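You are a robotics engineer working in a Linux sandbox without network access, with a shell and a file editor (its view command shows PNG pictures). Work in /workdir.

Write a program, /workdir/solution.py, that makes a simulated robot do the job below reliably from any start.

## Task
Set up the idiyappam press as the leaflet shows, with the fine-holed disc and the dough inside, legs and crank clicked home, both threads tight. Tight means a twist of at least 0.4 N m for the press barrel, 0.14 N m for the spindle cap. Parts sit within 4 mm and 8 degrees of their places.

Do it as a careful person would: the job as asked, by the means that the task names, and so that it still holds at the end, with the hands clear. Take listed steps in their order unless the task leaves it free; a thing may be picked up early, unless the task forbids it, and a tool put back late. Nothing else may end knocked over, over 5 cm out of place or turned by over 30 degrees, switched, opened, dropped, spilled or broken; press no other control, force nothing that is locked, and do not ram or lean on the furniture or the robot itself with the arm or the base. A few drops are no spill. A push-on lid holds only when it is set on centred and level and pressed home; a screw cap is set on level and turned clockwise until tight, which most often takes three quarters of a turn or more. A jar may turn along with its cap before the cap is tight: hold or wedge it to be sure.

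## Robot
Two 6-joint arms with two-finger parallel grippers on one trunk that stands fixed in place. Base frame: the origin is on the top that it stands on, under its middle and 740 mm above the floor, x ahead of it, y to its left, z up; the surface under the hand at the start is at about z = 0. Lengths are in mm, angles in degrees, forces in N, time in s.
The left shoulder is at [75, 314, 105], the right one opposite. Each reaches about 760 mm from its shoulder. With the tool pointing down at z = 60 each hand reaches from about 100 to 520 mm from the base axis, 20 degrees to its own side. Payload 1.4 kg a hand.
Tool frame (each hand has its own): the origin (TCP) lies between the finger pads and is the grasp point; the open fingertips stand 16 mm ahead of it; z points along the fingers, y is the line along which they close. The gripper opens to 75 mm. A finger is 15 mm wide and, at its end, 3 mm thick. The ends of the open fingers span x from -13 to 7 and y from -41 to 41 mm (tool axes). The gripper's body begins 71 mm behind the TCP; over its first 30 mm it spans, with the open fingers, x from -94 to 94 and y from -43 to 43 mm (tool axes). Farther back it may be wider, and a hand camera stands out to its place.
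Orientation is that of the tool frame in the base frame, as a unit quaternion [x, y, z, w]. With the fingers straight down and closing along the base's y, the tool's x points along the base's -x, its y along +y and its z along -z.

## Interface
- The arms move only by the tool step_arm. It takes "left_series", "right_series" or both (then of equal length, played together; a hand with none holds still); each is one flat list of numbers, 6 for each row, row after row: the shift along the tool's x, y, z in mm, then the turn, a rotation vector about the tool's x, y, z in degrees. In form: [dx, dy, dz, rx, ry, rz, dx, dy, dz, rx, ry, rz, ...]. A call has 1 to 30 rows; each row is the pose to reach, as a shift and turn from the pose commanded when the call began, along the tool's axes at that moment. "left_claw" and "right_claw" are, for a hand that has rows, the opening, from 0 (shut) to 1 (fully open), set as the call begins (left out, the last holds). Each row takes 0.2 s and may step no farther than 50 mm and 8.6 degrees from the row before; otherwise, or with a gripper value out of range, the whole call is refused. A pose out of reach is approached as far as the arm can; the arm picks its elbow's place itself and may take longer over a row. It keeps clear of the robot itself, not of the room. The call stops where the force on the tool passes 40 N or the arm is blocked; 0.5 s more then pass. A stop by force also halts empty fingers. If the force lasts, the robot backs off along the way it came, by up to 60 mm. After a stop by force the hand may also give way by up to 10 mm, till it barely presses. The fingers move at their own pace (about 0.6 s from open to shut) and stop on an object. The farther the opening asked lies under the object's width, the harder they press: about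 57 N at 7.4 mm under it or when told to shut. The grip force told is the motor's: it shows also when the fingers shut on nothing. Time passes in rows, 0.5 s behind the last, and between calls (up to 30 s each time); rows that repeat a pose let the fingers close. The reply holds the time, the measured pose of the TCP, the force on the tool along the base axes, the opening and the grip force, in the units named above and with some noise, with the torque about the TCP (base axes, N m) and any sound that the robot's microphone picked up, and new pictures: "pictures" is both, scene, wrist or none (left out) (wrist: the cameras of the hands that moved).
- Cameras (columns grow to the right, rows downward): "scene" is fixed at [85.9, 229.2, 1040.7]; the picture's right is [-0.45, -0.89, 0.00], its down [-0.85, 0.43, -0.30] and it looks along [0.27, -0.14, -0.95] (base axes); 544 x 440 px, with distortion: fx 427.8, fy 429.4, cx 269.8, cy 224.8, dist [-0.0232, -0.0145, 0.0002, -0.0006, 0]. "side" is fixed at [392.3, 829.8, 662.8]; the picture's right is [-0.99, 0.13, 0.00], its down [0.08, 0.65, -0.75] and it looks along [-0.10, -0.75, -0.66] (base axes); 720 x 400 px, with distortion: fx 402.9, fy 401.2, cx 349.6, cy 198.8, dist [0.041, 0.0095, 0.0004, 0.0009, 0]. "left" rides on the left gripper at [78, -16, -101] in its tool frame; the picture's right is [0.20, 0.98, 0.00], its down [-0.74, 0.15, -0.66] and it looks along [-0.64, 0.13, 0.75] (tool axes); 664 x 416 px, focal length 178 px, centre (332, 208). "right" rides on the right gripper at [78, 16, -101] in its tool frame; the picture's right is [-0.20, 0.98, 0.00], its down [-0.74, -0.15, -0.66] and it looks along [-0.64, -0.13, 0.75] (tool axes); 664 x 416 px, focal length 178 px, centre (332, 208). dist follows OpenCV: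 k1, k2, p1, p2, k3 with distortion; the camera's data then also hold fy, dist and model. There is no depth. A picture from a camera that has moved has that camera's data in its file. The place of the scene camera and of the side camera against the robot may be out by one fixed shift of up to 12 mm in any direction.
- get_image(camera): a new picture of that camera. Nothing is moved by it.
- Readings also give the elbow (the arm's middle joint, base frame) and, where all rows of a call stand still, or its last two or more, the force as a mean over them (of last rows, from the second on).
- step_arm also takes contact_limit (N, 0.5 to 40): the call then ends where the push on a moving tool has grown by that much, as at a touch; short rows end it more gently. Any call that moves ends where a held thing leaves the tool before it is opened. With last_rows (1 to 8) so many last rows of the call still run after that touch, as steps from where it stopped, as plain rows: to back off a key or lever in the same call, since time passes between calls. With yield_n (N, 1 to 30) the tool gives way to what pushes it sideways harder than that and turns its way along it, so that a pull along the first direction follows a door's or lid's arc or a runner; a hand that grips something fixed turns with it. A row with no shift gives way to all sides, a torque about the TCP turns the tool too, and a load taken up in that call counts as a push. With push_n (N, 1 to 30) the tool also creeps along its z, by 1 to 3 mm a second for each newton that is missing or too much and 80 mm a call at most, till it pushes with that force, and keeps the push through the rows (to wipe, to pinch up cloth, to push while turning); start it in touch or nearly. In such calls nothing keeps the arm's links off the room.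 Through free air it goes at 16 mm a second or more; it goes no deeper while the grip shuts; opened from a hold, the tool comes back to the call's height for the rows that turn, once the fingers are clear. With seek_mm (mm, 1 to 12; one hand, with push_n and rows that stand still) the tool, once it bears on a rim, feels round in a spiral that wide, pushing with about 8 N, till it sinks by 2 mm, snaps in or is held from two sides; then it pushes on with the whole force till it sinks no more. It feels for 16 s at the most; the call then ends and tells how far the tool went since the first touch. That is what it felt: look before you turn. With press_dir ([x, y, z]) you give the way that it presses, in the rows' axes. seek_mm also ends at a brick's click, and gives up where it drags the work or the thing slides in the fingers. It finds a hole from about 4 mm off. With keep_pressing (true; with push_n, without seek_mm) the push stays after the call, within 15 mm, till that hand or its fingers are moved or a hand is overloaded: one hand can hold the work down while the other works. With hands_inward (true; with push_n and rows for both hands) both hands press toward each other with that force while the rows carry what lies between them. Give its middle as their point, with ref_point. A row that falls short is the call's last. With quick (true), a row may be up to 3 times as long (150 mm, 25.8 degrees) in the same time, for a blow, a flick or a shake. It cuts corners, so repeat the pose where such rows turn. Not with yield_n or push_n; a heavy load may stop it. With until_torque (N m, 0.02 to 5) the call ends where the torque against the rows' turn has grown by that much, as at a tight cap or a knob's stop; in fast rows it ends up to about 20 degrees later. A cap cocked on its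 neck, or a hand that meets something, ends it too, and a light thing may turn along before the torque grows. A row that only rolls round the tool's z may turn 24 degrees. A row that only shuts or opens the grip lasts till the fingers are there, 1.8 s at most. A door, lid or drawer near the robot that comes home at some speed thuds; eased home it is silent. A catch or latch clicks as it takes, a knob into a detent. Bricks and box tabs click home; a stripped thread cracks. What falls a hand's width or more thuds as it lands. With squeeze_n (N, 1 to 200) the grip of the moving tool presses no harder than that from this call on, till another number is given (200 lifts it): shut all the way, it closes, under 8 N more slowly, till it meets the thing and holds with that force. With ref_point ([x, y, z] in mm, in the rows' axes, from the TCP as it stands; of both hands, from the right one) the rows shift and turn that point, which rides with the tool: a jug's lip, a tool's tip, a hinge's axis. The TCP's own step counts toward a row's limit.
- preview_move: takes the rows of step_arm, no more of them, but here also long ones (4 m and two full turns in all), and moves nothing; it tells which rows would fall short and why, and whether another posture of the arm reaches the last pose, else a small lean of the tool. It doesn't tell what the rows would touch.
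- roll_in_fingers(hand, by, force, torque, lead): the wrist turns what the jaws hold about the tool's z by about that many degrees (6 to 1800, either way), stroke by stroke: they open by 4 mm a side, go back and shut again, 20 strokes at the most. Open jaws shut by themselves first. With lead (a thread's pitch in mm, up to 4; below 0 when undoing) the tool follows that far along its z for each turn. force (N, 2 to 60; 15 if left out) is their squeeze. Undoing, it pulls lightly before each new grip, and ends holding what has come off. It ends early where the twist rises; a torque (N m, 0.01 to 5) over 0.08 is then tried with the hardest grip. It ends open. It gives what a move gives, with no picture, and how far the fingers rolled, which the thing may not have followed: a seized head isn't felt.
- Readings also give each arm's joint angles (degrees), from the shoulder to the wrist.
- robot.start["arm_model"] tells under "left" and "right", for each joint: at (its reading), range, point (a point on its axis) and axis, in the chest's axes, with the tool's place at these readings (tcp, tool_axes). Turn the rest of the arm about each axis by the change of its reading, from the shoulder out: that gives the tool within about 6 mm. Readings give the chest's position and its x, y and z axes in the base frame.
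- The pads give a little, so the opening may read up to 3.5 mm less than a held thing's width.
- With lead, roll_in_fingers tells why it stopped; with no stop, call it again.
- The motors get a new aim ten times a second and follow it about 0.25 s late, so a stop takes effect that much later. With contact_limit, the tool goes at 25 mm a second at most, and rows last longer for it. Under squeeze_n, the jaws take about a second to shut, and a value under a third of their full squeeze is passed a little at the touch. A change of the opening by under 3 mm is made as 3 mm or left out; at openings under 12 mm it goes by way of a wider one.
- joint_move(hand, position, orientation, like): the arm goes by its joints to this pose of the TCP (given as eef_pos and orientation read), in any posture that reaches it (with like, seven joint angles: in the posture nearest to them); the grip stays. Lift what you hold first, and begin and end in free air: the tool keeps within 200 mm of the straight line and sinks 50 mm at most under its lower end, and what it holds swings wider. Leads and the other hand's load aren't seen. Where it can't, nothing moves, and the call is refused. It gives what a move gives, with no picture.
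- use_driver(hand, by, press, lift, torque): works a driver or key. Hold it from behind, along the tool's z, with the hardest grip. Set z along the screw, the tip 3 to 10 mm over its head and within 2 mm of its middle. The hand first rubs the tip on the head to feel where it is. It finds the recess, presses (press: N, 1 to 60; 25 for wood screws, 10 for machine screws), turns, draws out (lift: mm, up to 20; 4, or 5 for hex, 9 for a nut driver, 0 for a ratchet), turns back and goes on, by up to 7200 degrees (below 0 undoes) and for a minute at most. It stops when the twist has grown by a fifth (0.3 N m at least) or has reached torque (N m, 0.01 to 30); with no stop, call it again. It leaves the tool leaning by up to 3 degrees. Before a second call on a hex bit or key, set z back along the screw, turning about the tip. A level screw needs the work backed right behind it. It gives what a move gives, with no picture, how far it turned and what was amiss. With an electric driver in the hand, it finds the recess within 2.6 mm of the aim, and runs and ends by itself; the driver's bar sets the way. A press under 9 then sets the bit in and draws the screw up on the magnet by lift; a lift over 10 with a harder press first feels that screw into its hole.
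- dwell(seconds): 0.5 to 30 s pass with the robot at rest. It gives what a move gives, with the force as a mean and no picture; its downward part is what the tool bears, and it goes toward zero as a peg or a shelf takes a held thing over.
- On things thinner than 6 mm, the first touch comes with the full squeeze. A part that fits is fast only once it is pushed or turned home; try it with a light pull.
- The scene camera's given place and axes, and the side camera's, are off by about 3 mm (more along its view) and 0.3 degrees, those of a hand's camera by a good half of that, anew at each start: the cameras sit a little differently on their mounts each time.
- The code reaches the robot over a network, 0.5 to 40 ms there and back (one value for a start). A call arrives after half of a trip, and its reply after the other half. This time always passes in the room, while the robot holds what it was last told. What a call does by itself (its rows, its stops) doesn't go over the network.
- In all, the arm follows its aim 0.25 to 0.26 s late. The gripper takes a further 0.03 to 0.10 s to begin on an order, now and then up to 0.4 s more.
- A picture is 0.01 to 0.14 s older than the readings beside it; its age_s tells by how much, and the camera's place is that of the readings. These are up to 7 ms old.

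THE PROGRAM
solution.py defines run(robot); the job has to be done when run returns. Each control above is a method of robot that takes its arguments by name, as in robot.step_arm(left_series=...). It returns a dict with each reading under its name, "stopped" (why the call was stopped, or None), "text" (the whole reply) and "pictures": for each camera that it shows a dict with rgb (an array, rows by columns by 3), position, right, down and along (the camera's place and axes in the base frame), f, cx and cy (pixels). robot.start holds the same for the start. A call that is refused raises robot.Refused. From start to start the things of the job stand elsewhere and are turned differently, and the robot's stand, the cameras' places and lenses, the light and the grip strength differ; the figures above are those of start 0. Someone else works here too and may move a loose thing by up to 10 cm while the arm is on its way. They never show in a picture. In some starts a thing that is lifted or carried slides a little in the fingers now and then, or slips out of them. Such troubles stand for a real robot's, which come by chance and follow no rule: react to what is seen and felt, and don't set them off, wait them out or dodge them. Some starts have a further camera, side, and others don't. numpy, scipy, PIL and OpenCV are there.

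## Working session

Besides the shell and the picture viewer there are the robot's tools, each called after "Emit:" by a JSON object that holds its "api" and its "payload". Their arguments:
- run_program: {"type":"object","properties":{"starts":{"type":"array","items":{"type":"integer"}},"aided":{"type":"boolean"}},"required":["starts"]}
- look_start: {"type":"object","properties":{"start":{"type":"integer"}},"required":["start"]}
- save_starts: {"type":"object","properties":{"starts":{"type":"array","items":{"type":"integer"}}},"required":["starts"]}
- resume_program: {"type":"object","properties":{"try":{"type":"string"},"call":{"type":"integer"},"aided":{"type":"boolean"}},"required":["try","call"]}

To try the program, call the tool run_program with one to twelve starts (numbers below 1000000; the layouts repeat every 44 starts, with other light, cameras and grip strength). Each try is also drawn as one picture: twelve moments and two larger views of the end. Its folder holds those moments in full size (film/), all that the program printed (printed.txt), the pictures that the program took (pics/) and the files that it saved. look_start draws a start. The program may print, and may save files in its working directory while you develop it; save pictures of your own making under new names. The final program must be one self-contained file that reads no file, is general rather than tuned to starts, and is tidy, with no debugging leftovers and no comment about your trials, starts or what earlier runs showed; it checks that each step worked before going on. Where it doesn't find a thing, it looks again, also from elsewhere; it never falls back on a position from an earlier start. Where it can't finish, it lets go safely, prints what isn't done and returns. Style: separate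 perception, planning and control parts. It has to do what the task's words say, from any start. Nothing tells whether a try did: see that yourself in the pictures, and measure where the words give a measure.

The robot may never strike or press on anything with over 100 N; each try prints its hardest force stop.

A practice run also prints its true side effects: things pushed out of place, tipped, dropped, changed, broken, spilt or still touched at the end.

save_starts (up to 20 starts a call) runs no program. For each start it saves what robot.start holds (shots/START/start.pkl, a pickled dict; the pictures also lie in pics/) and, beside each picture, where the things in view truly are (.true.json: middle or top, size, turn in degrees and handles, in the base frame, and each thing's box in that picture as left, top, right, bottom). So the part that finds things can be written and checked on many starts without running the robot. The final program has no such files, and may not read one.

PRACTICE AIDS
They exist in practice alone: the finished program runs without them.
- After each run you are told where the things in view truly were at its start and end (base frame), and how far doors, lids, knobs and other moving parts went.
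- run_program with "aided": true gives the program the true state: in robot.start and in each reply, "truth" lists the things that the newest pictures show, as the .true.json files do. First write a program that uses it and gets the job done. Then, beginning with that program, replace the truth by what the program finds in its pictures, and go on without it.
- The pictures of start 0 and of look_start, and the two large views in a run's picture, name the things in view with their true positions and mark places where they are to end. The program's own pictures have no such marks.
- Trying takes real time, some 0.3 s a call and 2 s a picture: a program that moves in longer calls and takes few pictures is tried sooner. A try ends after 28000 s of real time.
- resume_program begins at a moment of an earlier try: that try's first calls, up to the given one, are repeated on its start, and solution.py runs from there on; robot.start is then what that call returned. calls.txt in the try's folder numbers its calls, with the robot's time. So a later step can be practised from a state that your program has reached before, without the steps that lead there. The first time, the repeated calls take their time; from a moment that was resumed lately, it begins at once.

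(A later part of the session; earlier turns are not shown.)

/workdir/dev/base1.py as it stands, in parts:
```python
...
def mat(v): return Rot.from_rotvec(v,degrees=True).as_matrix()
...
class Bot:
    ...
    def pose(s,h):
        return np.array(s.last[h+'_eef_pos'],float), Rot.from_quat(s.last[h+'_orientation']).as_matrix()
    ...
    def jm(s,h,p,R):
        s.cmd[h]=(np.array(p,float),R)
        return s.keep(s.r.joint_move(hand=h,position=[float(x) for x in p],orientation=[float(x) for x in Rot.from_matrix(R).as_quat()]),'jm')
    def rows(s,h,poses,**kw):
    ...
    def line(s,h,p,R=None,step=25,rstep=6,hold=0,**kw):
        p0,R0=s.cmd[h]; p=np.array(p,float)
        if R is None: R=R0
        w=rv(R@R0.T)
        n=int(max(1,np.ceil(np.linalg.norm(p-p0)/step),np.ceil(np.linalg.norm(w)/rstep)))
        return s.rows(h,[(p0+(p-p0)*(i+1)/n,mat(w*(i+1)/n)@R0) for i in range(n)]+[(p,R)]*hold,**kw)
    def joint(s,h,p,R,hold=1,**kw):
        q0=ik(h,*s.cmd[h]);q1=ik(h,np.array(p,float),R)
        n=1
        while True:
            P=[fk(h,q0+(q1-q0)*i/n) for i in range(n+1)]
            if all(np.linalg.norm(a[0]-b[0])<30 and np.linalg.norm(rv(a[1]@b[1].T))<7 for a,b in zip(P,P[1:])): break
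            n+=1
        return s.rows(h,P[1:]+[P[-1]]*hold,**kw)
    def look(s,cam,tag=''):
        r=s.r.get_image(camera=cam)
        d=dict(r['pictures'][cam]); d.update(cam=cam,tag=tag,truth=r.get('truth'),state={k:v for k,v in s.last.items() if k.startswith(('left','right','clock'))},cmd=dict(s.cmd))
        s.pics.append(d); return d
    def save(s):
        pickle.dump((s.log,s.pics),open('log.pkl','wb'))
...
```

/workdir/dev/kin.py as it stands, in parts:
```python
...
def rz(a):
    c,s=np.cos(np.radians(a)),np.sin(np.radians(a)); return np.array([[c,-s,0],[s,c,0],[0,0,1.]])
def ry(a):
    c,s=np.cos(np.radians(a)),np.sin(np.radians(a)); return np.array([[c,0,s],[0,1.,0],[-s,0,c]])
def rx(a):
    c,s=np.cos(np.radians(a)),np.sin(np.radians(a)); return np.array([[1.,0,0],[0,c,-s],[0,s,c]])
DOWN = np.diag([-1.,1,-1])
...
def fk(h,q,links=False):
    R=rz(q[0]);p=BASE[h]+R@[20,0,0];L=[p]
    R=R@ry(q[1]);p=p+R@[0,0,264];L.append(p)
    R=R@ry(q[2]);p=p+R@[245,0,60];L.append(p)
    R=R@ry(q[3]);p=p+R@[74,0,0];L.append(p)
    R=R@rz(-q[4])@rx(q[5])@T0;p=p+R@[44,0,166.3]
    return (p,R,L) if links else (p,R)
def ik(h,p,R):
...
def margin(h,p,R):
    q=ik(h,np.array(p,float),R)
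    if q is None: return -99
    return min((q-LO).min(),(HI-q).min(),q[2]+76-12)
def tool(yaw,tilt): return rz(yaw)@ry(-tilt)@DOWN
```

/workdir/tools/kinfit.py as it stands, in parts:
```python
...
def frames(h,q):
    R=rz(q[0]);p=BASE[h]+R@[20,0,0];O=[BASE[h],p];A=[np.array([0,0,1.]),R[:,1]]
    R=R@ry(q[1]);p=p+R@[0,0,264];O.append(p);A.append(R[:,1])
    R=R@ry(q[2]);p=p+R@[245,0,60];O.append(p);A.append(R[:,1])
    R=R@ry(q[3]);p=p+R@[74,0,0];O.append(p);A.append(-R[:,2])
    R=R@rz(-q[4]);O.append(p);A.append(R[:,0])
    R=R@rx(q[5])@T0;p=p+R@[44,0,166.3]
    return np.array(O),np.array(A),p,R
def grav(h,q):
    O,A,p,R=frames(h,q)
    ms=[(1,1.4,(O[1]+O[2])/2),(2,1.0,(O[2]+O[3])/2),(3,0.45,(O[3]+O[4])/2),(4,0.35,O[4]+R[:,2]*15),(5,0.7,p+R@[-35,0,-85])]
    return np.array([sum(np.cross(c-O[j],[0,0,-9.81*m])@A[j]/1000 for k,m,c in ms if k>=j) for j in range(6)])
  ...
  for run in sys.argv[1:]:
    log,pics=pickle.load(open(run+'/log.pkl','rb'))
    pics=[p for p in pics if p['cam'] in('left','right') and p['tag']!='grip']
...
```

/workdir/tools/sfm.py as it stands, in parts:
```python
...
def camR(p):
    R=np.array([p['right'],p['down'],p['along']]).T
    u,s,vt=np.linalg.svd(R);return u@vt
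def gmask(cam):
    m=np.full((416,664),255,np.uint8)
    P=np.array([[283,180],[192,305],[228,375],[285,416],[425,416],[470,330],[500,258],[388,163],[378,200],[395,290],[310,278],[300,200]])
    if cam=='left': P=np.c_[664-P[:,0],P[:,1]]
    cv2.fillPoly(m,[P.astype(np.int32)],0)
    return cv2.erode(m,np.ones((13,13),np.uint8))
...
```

```bash
cd /workdir
cat > dev/base2.py <<'E'
from base1 import *
sys.path.insert(0,'/workdir/tools')
from kinfit import grav,frames
from sfm import camR
CAL0={'right':(np.array([-2.68,.3,-.46,2.23,-1.9,-2.33]),np.array([-.8,-1.58,2.06,.1,.04,.05])),
      'left':(np.array([-2.08,.13,.06,-3.52,-.94,-1.45]),np.array([-3.07,-.17,.79,-.07,.1,.01]))}
COMP=np.array([0,.04,.03,.25,.4,0]); BACK=np.array([-.15,0,0,0,-.09,-.05])
def ortho(R):
    u,s,vt=np.linalg.svd(R);return u@vt
MOUNT={'left':(np.array([78,-15.89,-102.26]),ortho(np.array([[0.2035,0.9791,0.0007],[-0.7393,0.1541,-0.6555],[-0.6419,0.1329,0.7552]]).T)),
       'right':(np.array([78.25,16.55,-99.7]),ortho(np.array([[-0.2022,0.9794,0.0008],[-0.7397,-0.1522,-0.6555],[-0.6419,-0.1331,0.7552]]).T))}
def trueq(h,q,lag): return q+CAL0[h][0]+COMP*grav(h,q)+BACK*np.tanh(lag/.15)
def truecam(h,p,R):
    m=CAL0[h][1]; return p+R@(MOUNT[h][0]+m[:3]),R@mat(m[3:])@MOUNT[h][1]
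def picpose(pic):
    h=pic['cam'];tR=camR(pic)@MOUNT[h][1].T;q=ik(h,np.array(pic['position'])-tR@MOUNT[h][0],tR)
    return truecam(h,*fk(h,trueq(h,q,ik(h,*pic['cmd'][h])-q)))
def proj(c,Rc,X):
    Y=(np.atleast_2d(X)-c)@Rc; return Y[:,:2]/Y[:,2:].clip(min=1e-3)*177.5+[331.5,207.5]
def virtual(pic,X,half=60,s=6,up=(0,0,1),pose=None):
    """upright virtual view centred on X; s px per mm"""
    c,Rc=pose or picpose(pic);X=np.array(X,float);z=X-c;D=np.linalg.norm(z);z/=D
    x=np.cross(z,up);x/=np.linalg.norm(x);y=np.cross(z,x)
    g=(np.arange(2*half*s)-half*s)/s;u,v=np.meshgrid(g,g)
    P=X+u[...,None]*x+v[...,None]*y
    uv=proj(c,Rc,P.reshape(-1,3)).reshape(*u.shape,2).astype(np.float32)
    return cv2.remap(np.ascontiguousarray(pic['rgb'][:,:,::-1]),uv[...,0],uv[...,1],cv2.INTER_CUBIC)
def spheres(h,q):
    O,A,p,R=frames(h,q)
    S=[(p+R@v,r) for v,r in (([-3,38,5],14),([-3,-38,5],14),([-20,45,-25],22),([-20,-45,-25],22),([-40,50,-60],32),([-40,-50,-60],32),([-44,0,-85],48),([-44,0,-130],40),([85,0,-108],32),([30,0,-110],20))]
    S+=[(O[4],50),(O[3],50)]+[(O[2]+(O[3]-O[2])*t,42) for t in (0,.25,.5,.75)]
    return np.array([s[0] for s in S]),np.array([s[1] for s in S])
def observer(h,X,az,el,D,qo,rng,zmin=100,n=6000):
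    """pose whose camera sees X from azimuth az, elevation el at about D"""
    o='left' if h=='right' else 'right';So,ro=spheres(o,qo);best=None
    X=np.array(X,float)
    for i in range(n):
        a,e,d=az+rng.normal(0,10),el+rng.normal(0,6),D*rng.uniform(.9,1.5)
        c=X+d*(rz(a)@ry(-e)@[1,0,0])
        R=rz(a+180+rng.uniform(-65,65))@ry(-rng.uniform(0,70))@rx(rng.normal(0,10))@DOWN
        p=c-R@MOUNT[h][0]
        u,v=proj(c,R@MOUNT[h][1],X)[0]
        if not(70<u<594 and 60<v<300) or (abs(u-332)<190 and v>105): continue
        if margin(h,p,R)<7: continue
        S,r=spheres(h,ik(h,p,R))
        if (S[:,2]-r).min()<zmin or (S[:,0]+r-(480+.73*S[:,2])).max()>0: continue
        cl=(np.linalg.norm(S[:,None]-So,axis=2)-r[:,None]-ro).min()
        cl=min(cl,(np.linalg.norm(S-X,axis=1)-r).min()-35)
        if cl<15: continue
        sc=abs(a-az)/10+abs(e-el)/8+(d/D-1)*8
        if best is None or sc<best[0]: best=(sc,p,R)
    return best and best[1:]
SLIP=np.array([.2,.55,.4,.3,.3,.3])
class Bot2(Bot):
    def qm(s,h):
        q=ik(h,*s.pose(h)); return s.q(h) if q is None else 0.5*(q+s.q(h))
    def true(s,h):
        q=s.qm(h);return fk(h,trueq(h,q,ik(h,*s.cmd[h])-q))
    def aim(s,h,p,R):
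        q=ik(h,np.array(p,float),R);return fk(h,q-CAL0[h][0]-COMP*grav(h,q))
    def tjoint(s,h,p,R,**kw): return s.joint(h,*s.aim(h,p,R),**kw)
    def tline(s,h,p,R,**kw): return s.line(h,*s.aim(h,p,R),**kw)
    def fine(s,h,p,tol=.7,ztol=2,n=8,pt=(0,0,0)):
        for i in range(n+1):
            tp,tR=s.true(h);tp=tp+tR@pt;e=np.array(p)-tp
            if (np.hypot(*e[:2])<tol and abs(e[2])<ztol) or i==n: break
            q=s.qm(h);O,A,_,_=frames(h,q)
            J=np.radians(np.cross(A[:3],tp-O[:3]).T)
            d=np.linalg.solve(J,e*[1,1,1 if abs(e[2])>ztol/2 else 0])
            qc=ik(h,*s.cmd[h])
            for j in range(3):
                if np.linalg.norm(J[:,j]*d[j]*[1,1,tol/ztol])<tol*.5: continue
                new=q[j]+d[j]+np.sign(d[j])*SLIP[j]
                if (new-qc[j])*np.sign(d[j])<.08: new=qc[j]+np.sign(d[j])*max(.08,abs(d[j])*.6)
                qc[j]=new
            s.rows(h,[fk(h,qc)])
        s.say('  fine',i,e)
        return e
    def say(s,*a):
        with open('out.txt','a') as f: print(*a,file=f)
    def claw(s,h,gap,n=4,**kw):
        r=s.rows(h,[s.cmd[h]]*n,**{h+'_claw':gap/75},**kw);s.say('  claw',gap,r[h+'_finger_gap'],r[h+'_grasp_force']);return r
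    def extra(s,r):
        s.say('   >',r['stopped'],[l for l in r['text'].split('\n') if not l.startswith(('left_','right_','chest','clock')) and 'joints allow' not in l])
    def tru(s,name,cam='scene'):
        t=[(t['centre'],t['yaw'],t['tilt']) for t in s.look(cam,'truth')['truth'] if name in t['name']];s.say('  truth',name,t);return t
PARK={'left':([250,420,200],tool(32,20)),'right':([250,-420,200],tool(-32,20))}
E
cat > solution.py <<'E'
import sys; sys.path.insert(0,'/workdir/dev')
from base2 import *
def run(robot):
    b=Bot2(robot);rng=np.random.default_rng(0)
    for h in PARK:
        p,R=b.pose(h); b.jm(h,p+[0,0,15],R); b.tjoint(h,*PARK[h])
    for yaw,claw,az,el in ((10,75,100,5),(10,0,100,5),(70,75,100,5),(70,20,100,5),(-30,75,130,0),(40,75,130,0)):
        b.tjoint('left',*PARK['left'])
        b.tjoint('right',[330,-20,150],tool(yaw,20),hold=4,right_claw=claw/75)
        X=b.true('right')[0]+[0,0,35]
        o=observer('left',X,az,el,170,b.qm('right'),rng)
        if o is None: b.say('none');continue
        b.tjoint('left',*o)
        b.look('left','grip')['other']=b.true('right'); b.look('right','own')
    b.save()
E
```

```text
(no output)
```

Emit:
{"api": "run_program", "payload": {"starts": [0], "aided": true}}

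```text
start 0: the program ran to its end; ended at 80 s after 34 calls; force stops 0; side effects: none; picture: runs/006_start0/film.png
truly, at the start (base frame, mm): round press board middle [360.0, 74.0, 10.0], turned -86.0 degrees; noodle dish middle [302.0, 459.0, 14.0], turned -96.0 degrees; three-cornered bracket middle [291.0, 306.0, 15.0], turned -96.0 degrees; fine-holed disc middle [254.0, -168.0, 16.0], turned -98.0 degrees; rice dough roll middle [355.0, -92.0, 31.0], turned -98.0 degrees; brass piston middle [339.0, -169.0, 16.0], turned -98.0 degrees; press leg middle [441.0, 464.0, 54.0], turned -96.0 degrees; press leg middle [435.0, 410.0, 54.0], turned -96.0 degrees; press leg middle [430.0, 355.0, 54.0], turned -96.0 degrees; press barrel middle [436.0, -128.0, 44.0], turned -98.0 degrees; spindle cap middle [420.0, -241.0, 39.0], turned -98.0 degrees; press crank middle [325.0, -275.0, 23.0], turned -98.0 degrees; dark tray middle [340.0, -199.0, 7.0], turned -98.0 degrees; slotted disc middle [243.0, -247.0, 16.0], turned -98.0 degrees; dark tray middle [333.0, 370.0, 10.0], turned -96.0 degrees; star-holed disc middle [264.0, -88.0, 16.0], turned -98.0 degrees
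truly, at the end (base frame, mm): round press board middle [360.0, 74.0, 10.0], turned -86.0 degrees; noodle dish middle [302.0, 459.0, 14.0], turned -96.0 degrees; three-cornered bracket middle [291.0, 306.0, 15.0], turned -96.0 degrees; fine-holed disc middle [254.0, -168.0, 16.0], turned -98.0 degrees; rice dough roll middle [355.0, -92.0, 31.0], turned -98.0 degrees; brass piston middle [339.0, -169.0, 16.0], turned -98.0 degrees; press leg middle [441.0, 464.0, 54.0], turned -96.0 degrees; press leg middle [435.0, 410.0, 54.0], turned -96.0 degrees; press leg middle [430.0, 355.0, 54.0], turned -96.0 degrees; press barrel middle [436.0, -128.0, 44.0], turned -98.0 degrees; spindle cap middle [420.0, -241.0, 39.0], turned -98.0 degrees; press crank middle [325.0, -275.0, 23.0], turned -98.0 degrees; star-holed disc middle [264.0, -88.0, 16.0], turned -98.0 degrees; dark tray middle [340.0, -199.0, 7.0], turned -98.0 degrees; slotted disc middle [243.0, -247.0, 16.0], turned -98.0 degrees; press leaflet middle [619.0, 62.0, 133.0], turned -90.0 degrees
```

```bash
cd /workdir; cat > tmp/v.py <<'E'
import sys,glob; sys.path.insert(0,'/workdir/dev')
from base2 import *
run=sorted(glob.glob('runs/*'))[-1]
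log,pics=pickle.load(open(run+'/log.pkl','rb'))
ims=[]
for p in pics:
    if p['tag']!='grip': continue
    tp,tR=p['other'];X=tp+tR@[0,0,-50];c,Rc=picpose(p)
    im=virtual(p,X,130,2,up=-tR[:,2]);im=(255*(im/255.)**.55).astype(np.uint8)
    z=X-c;D=np.linalg.norm(z);z/=D;x=np.cross(z,-tR[:,2]);x/=np.linalg.norm(x);y=np.cross(z,x)
    def P(v):
        w=tp+tR@v-c;return tuple(int(round(a)) for a in (260+2*D*(w@x)/(w@z),260+2*D*(w@y)/(w@z)))
    for v,col in (([0,0,0],(0,0,255)),([0,0,16],(0,0,255)),([-44,0,-71],(0,255,0)),(MOUNT['right'][0],(255,0,0))): cv2.circle(im,P(np.array(v,float)),2,col,-1)
    cv2.putText(im,str(np.round(tR.T@(c-tp))),(5,15),0,.5,(0,0,255))
    ims.append(im)
while len(ims)%3: ims.append(ims[0]*0)
cv2.imwrite('tmp/a.png',np.vstack([np.hstack(ims[r:r+3]) for r in range(0,len(ims),3)]))
E
python3 tmp/v.py
```

```text
(no output)
```

View /workdir/tmp/a.png

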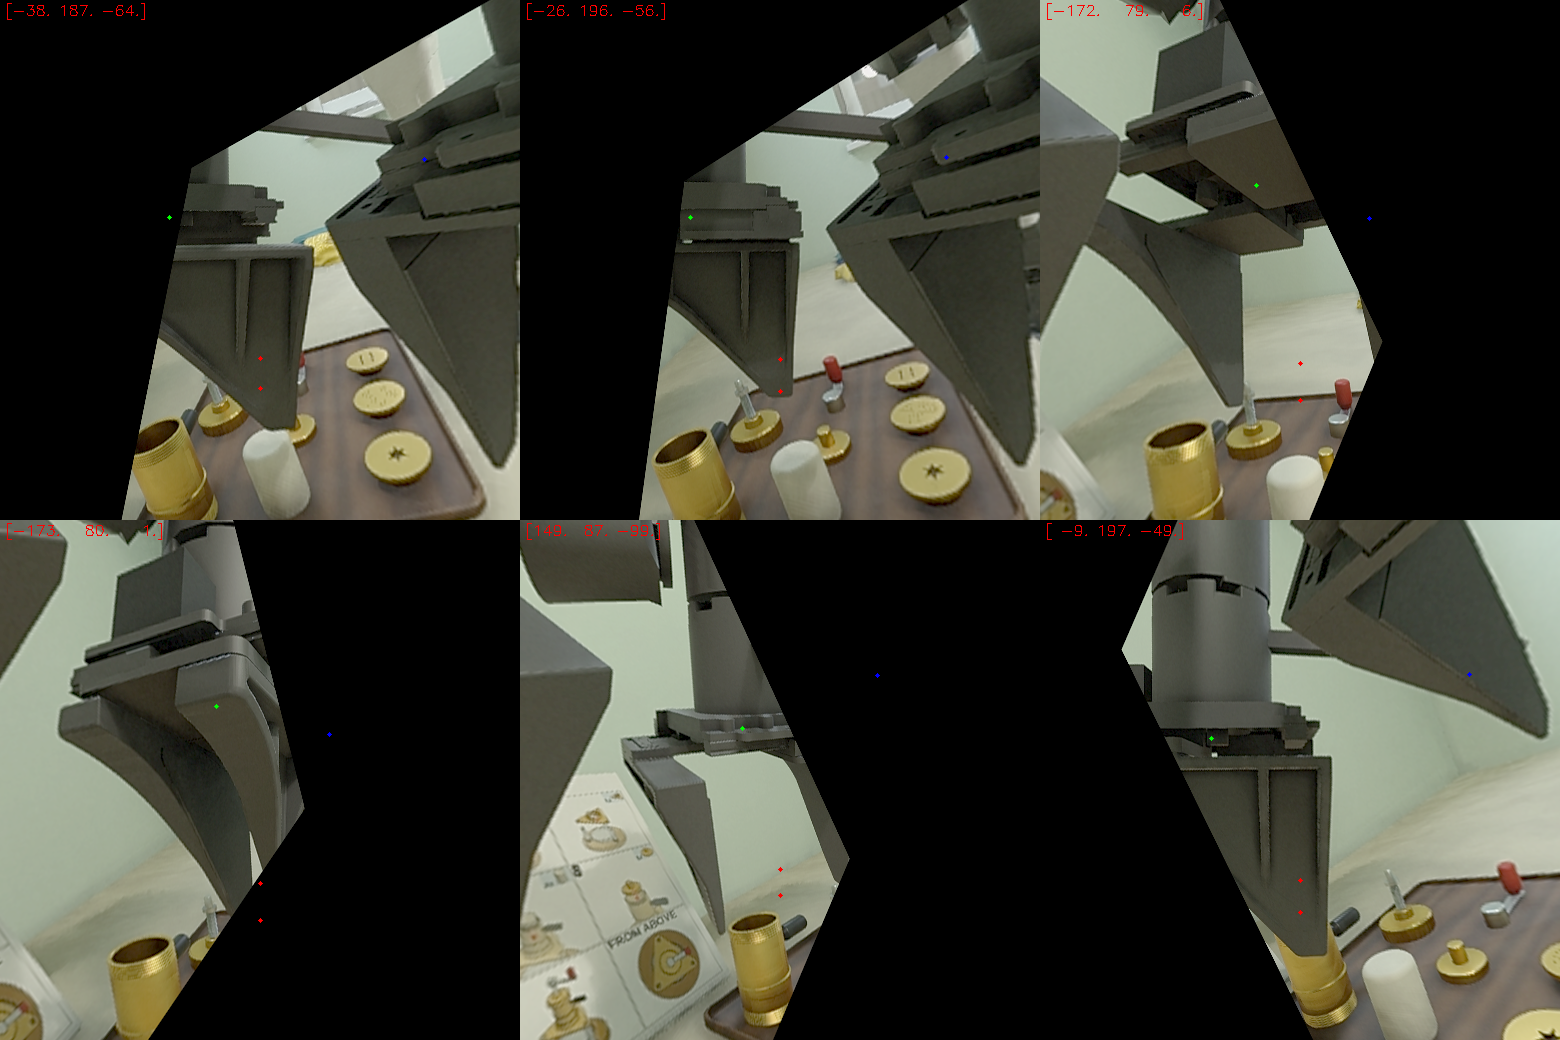

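```bash
cd /workdir
cat > tools/ortho.py <<'E'
import sys,glob; sys.path.insert(0,'/workdir/dev')
from base2 import *
from sfm import gmask
def orth(pics,cen,yaw,z,half,s,maxd=330,mine=35):
    g=(np.arange(2*half*s)-half*s)/s;u,v=np.meshgrid(g,g)
    P=np.stack([u,-v,0*u],-1)@rz(yaw).T+[cen[0],cen[1],z]
    acc=[];
    for p in pics:
        c,Rc=picpose(p);d=np.array([cen[0],cen[1],z])-c
        if np.linalg.norm(d)>maxd or np.degrees(np.arcsin(-d[2]/np.linalg.norm(d)))<mine or (d@Rc)[2]<50: continue
        uv=proj(c,Rc,P.reshape(-1,3)).reshape(*u.shape,2).astype(np.float32)
        m=cv2.remap(gmask(p['cam']),uv[...,0],uv[...,1],cv2.INTER_NEAREST)>0
        if m.mean()<.4: continue
        im=cv2.remap(np.ascontiguousarray(p['rgb'][:,:,::-1]),uv[...,0],uv[...,1],cv2.INTER_CUBIC).astype(np.float32);im[~m]=np.nan;acc.append(im)
    im=np.nan_to_num(np.nanmedian(acc,0));im=(255*(im.clip(0,255)/255)**.7).astype(np.uint8)
    for k in range(-half//10*10,half,10):
        x=int((k+half)*s);L=12 if k%50==0 else 5
        cv2.line(im,(x,0),(x,L),(0,0,255));cv2.line(im,(0,int((half-k)*s)),(L,int((half-k)*s)),(0,0,255))
    cv2.drawMarker(im,(half*s,half*s),(0,0,255),cv2.MARKER_CROSS,10)
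    cv2.putText(im,f'n={len(acc)} z={z}',(20,30),0,.5,(0,0,255))
    return im
E
python3 - <<'E' 2>/dev/null
import sys; sys.path.insert(0,'/workdir/tools')
from ortho import *
log,pics=pickle.load(open('runs/004_start0/log.pkl','rb'))
pics=[p for p in pics if p['tag']=='cal']
a=orth(pics,(360,74),-86,20,90,4);b=orth(pics,(291,306),-96,9,90,4,mine=45)
c=orth(pics,(340,-199),-98,14,180,2,400);d=orth(pics,(333,370),-96,14,180,2,400)
cv2.imwrite('tmp/a.png',np.vstack([np.hstack([a,b]),np.hstack([c,d])]))
E
```

```text
(no output)
```

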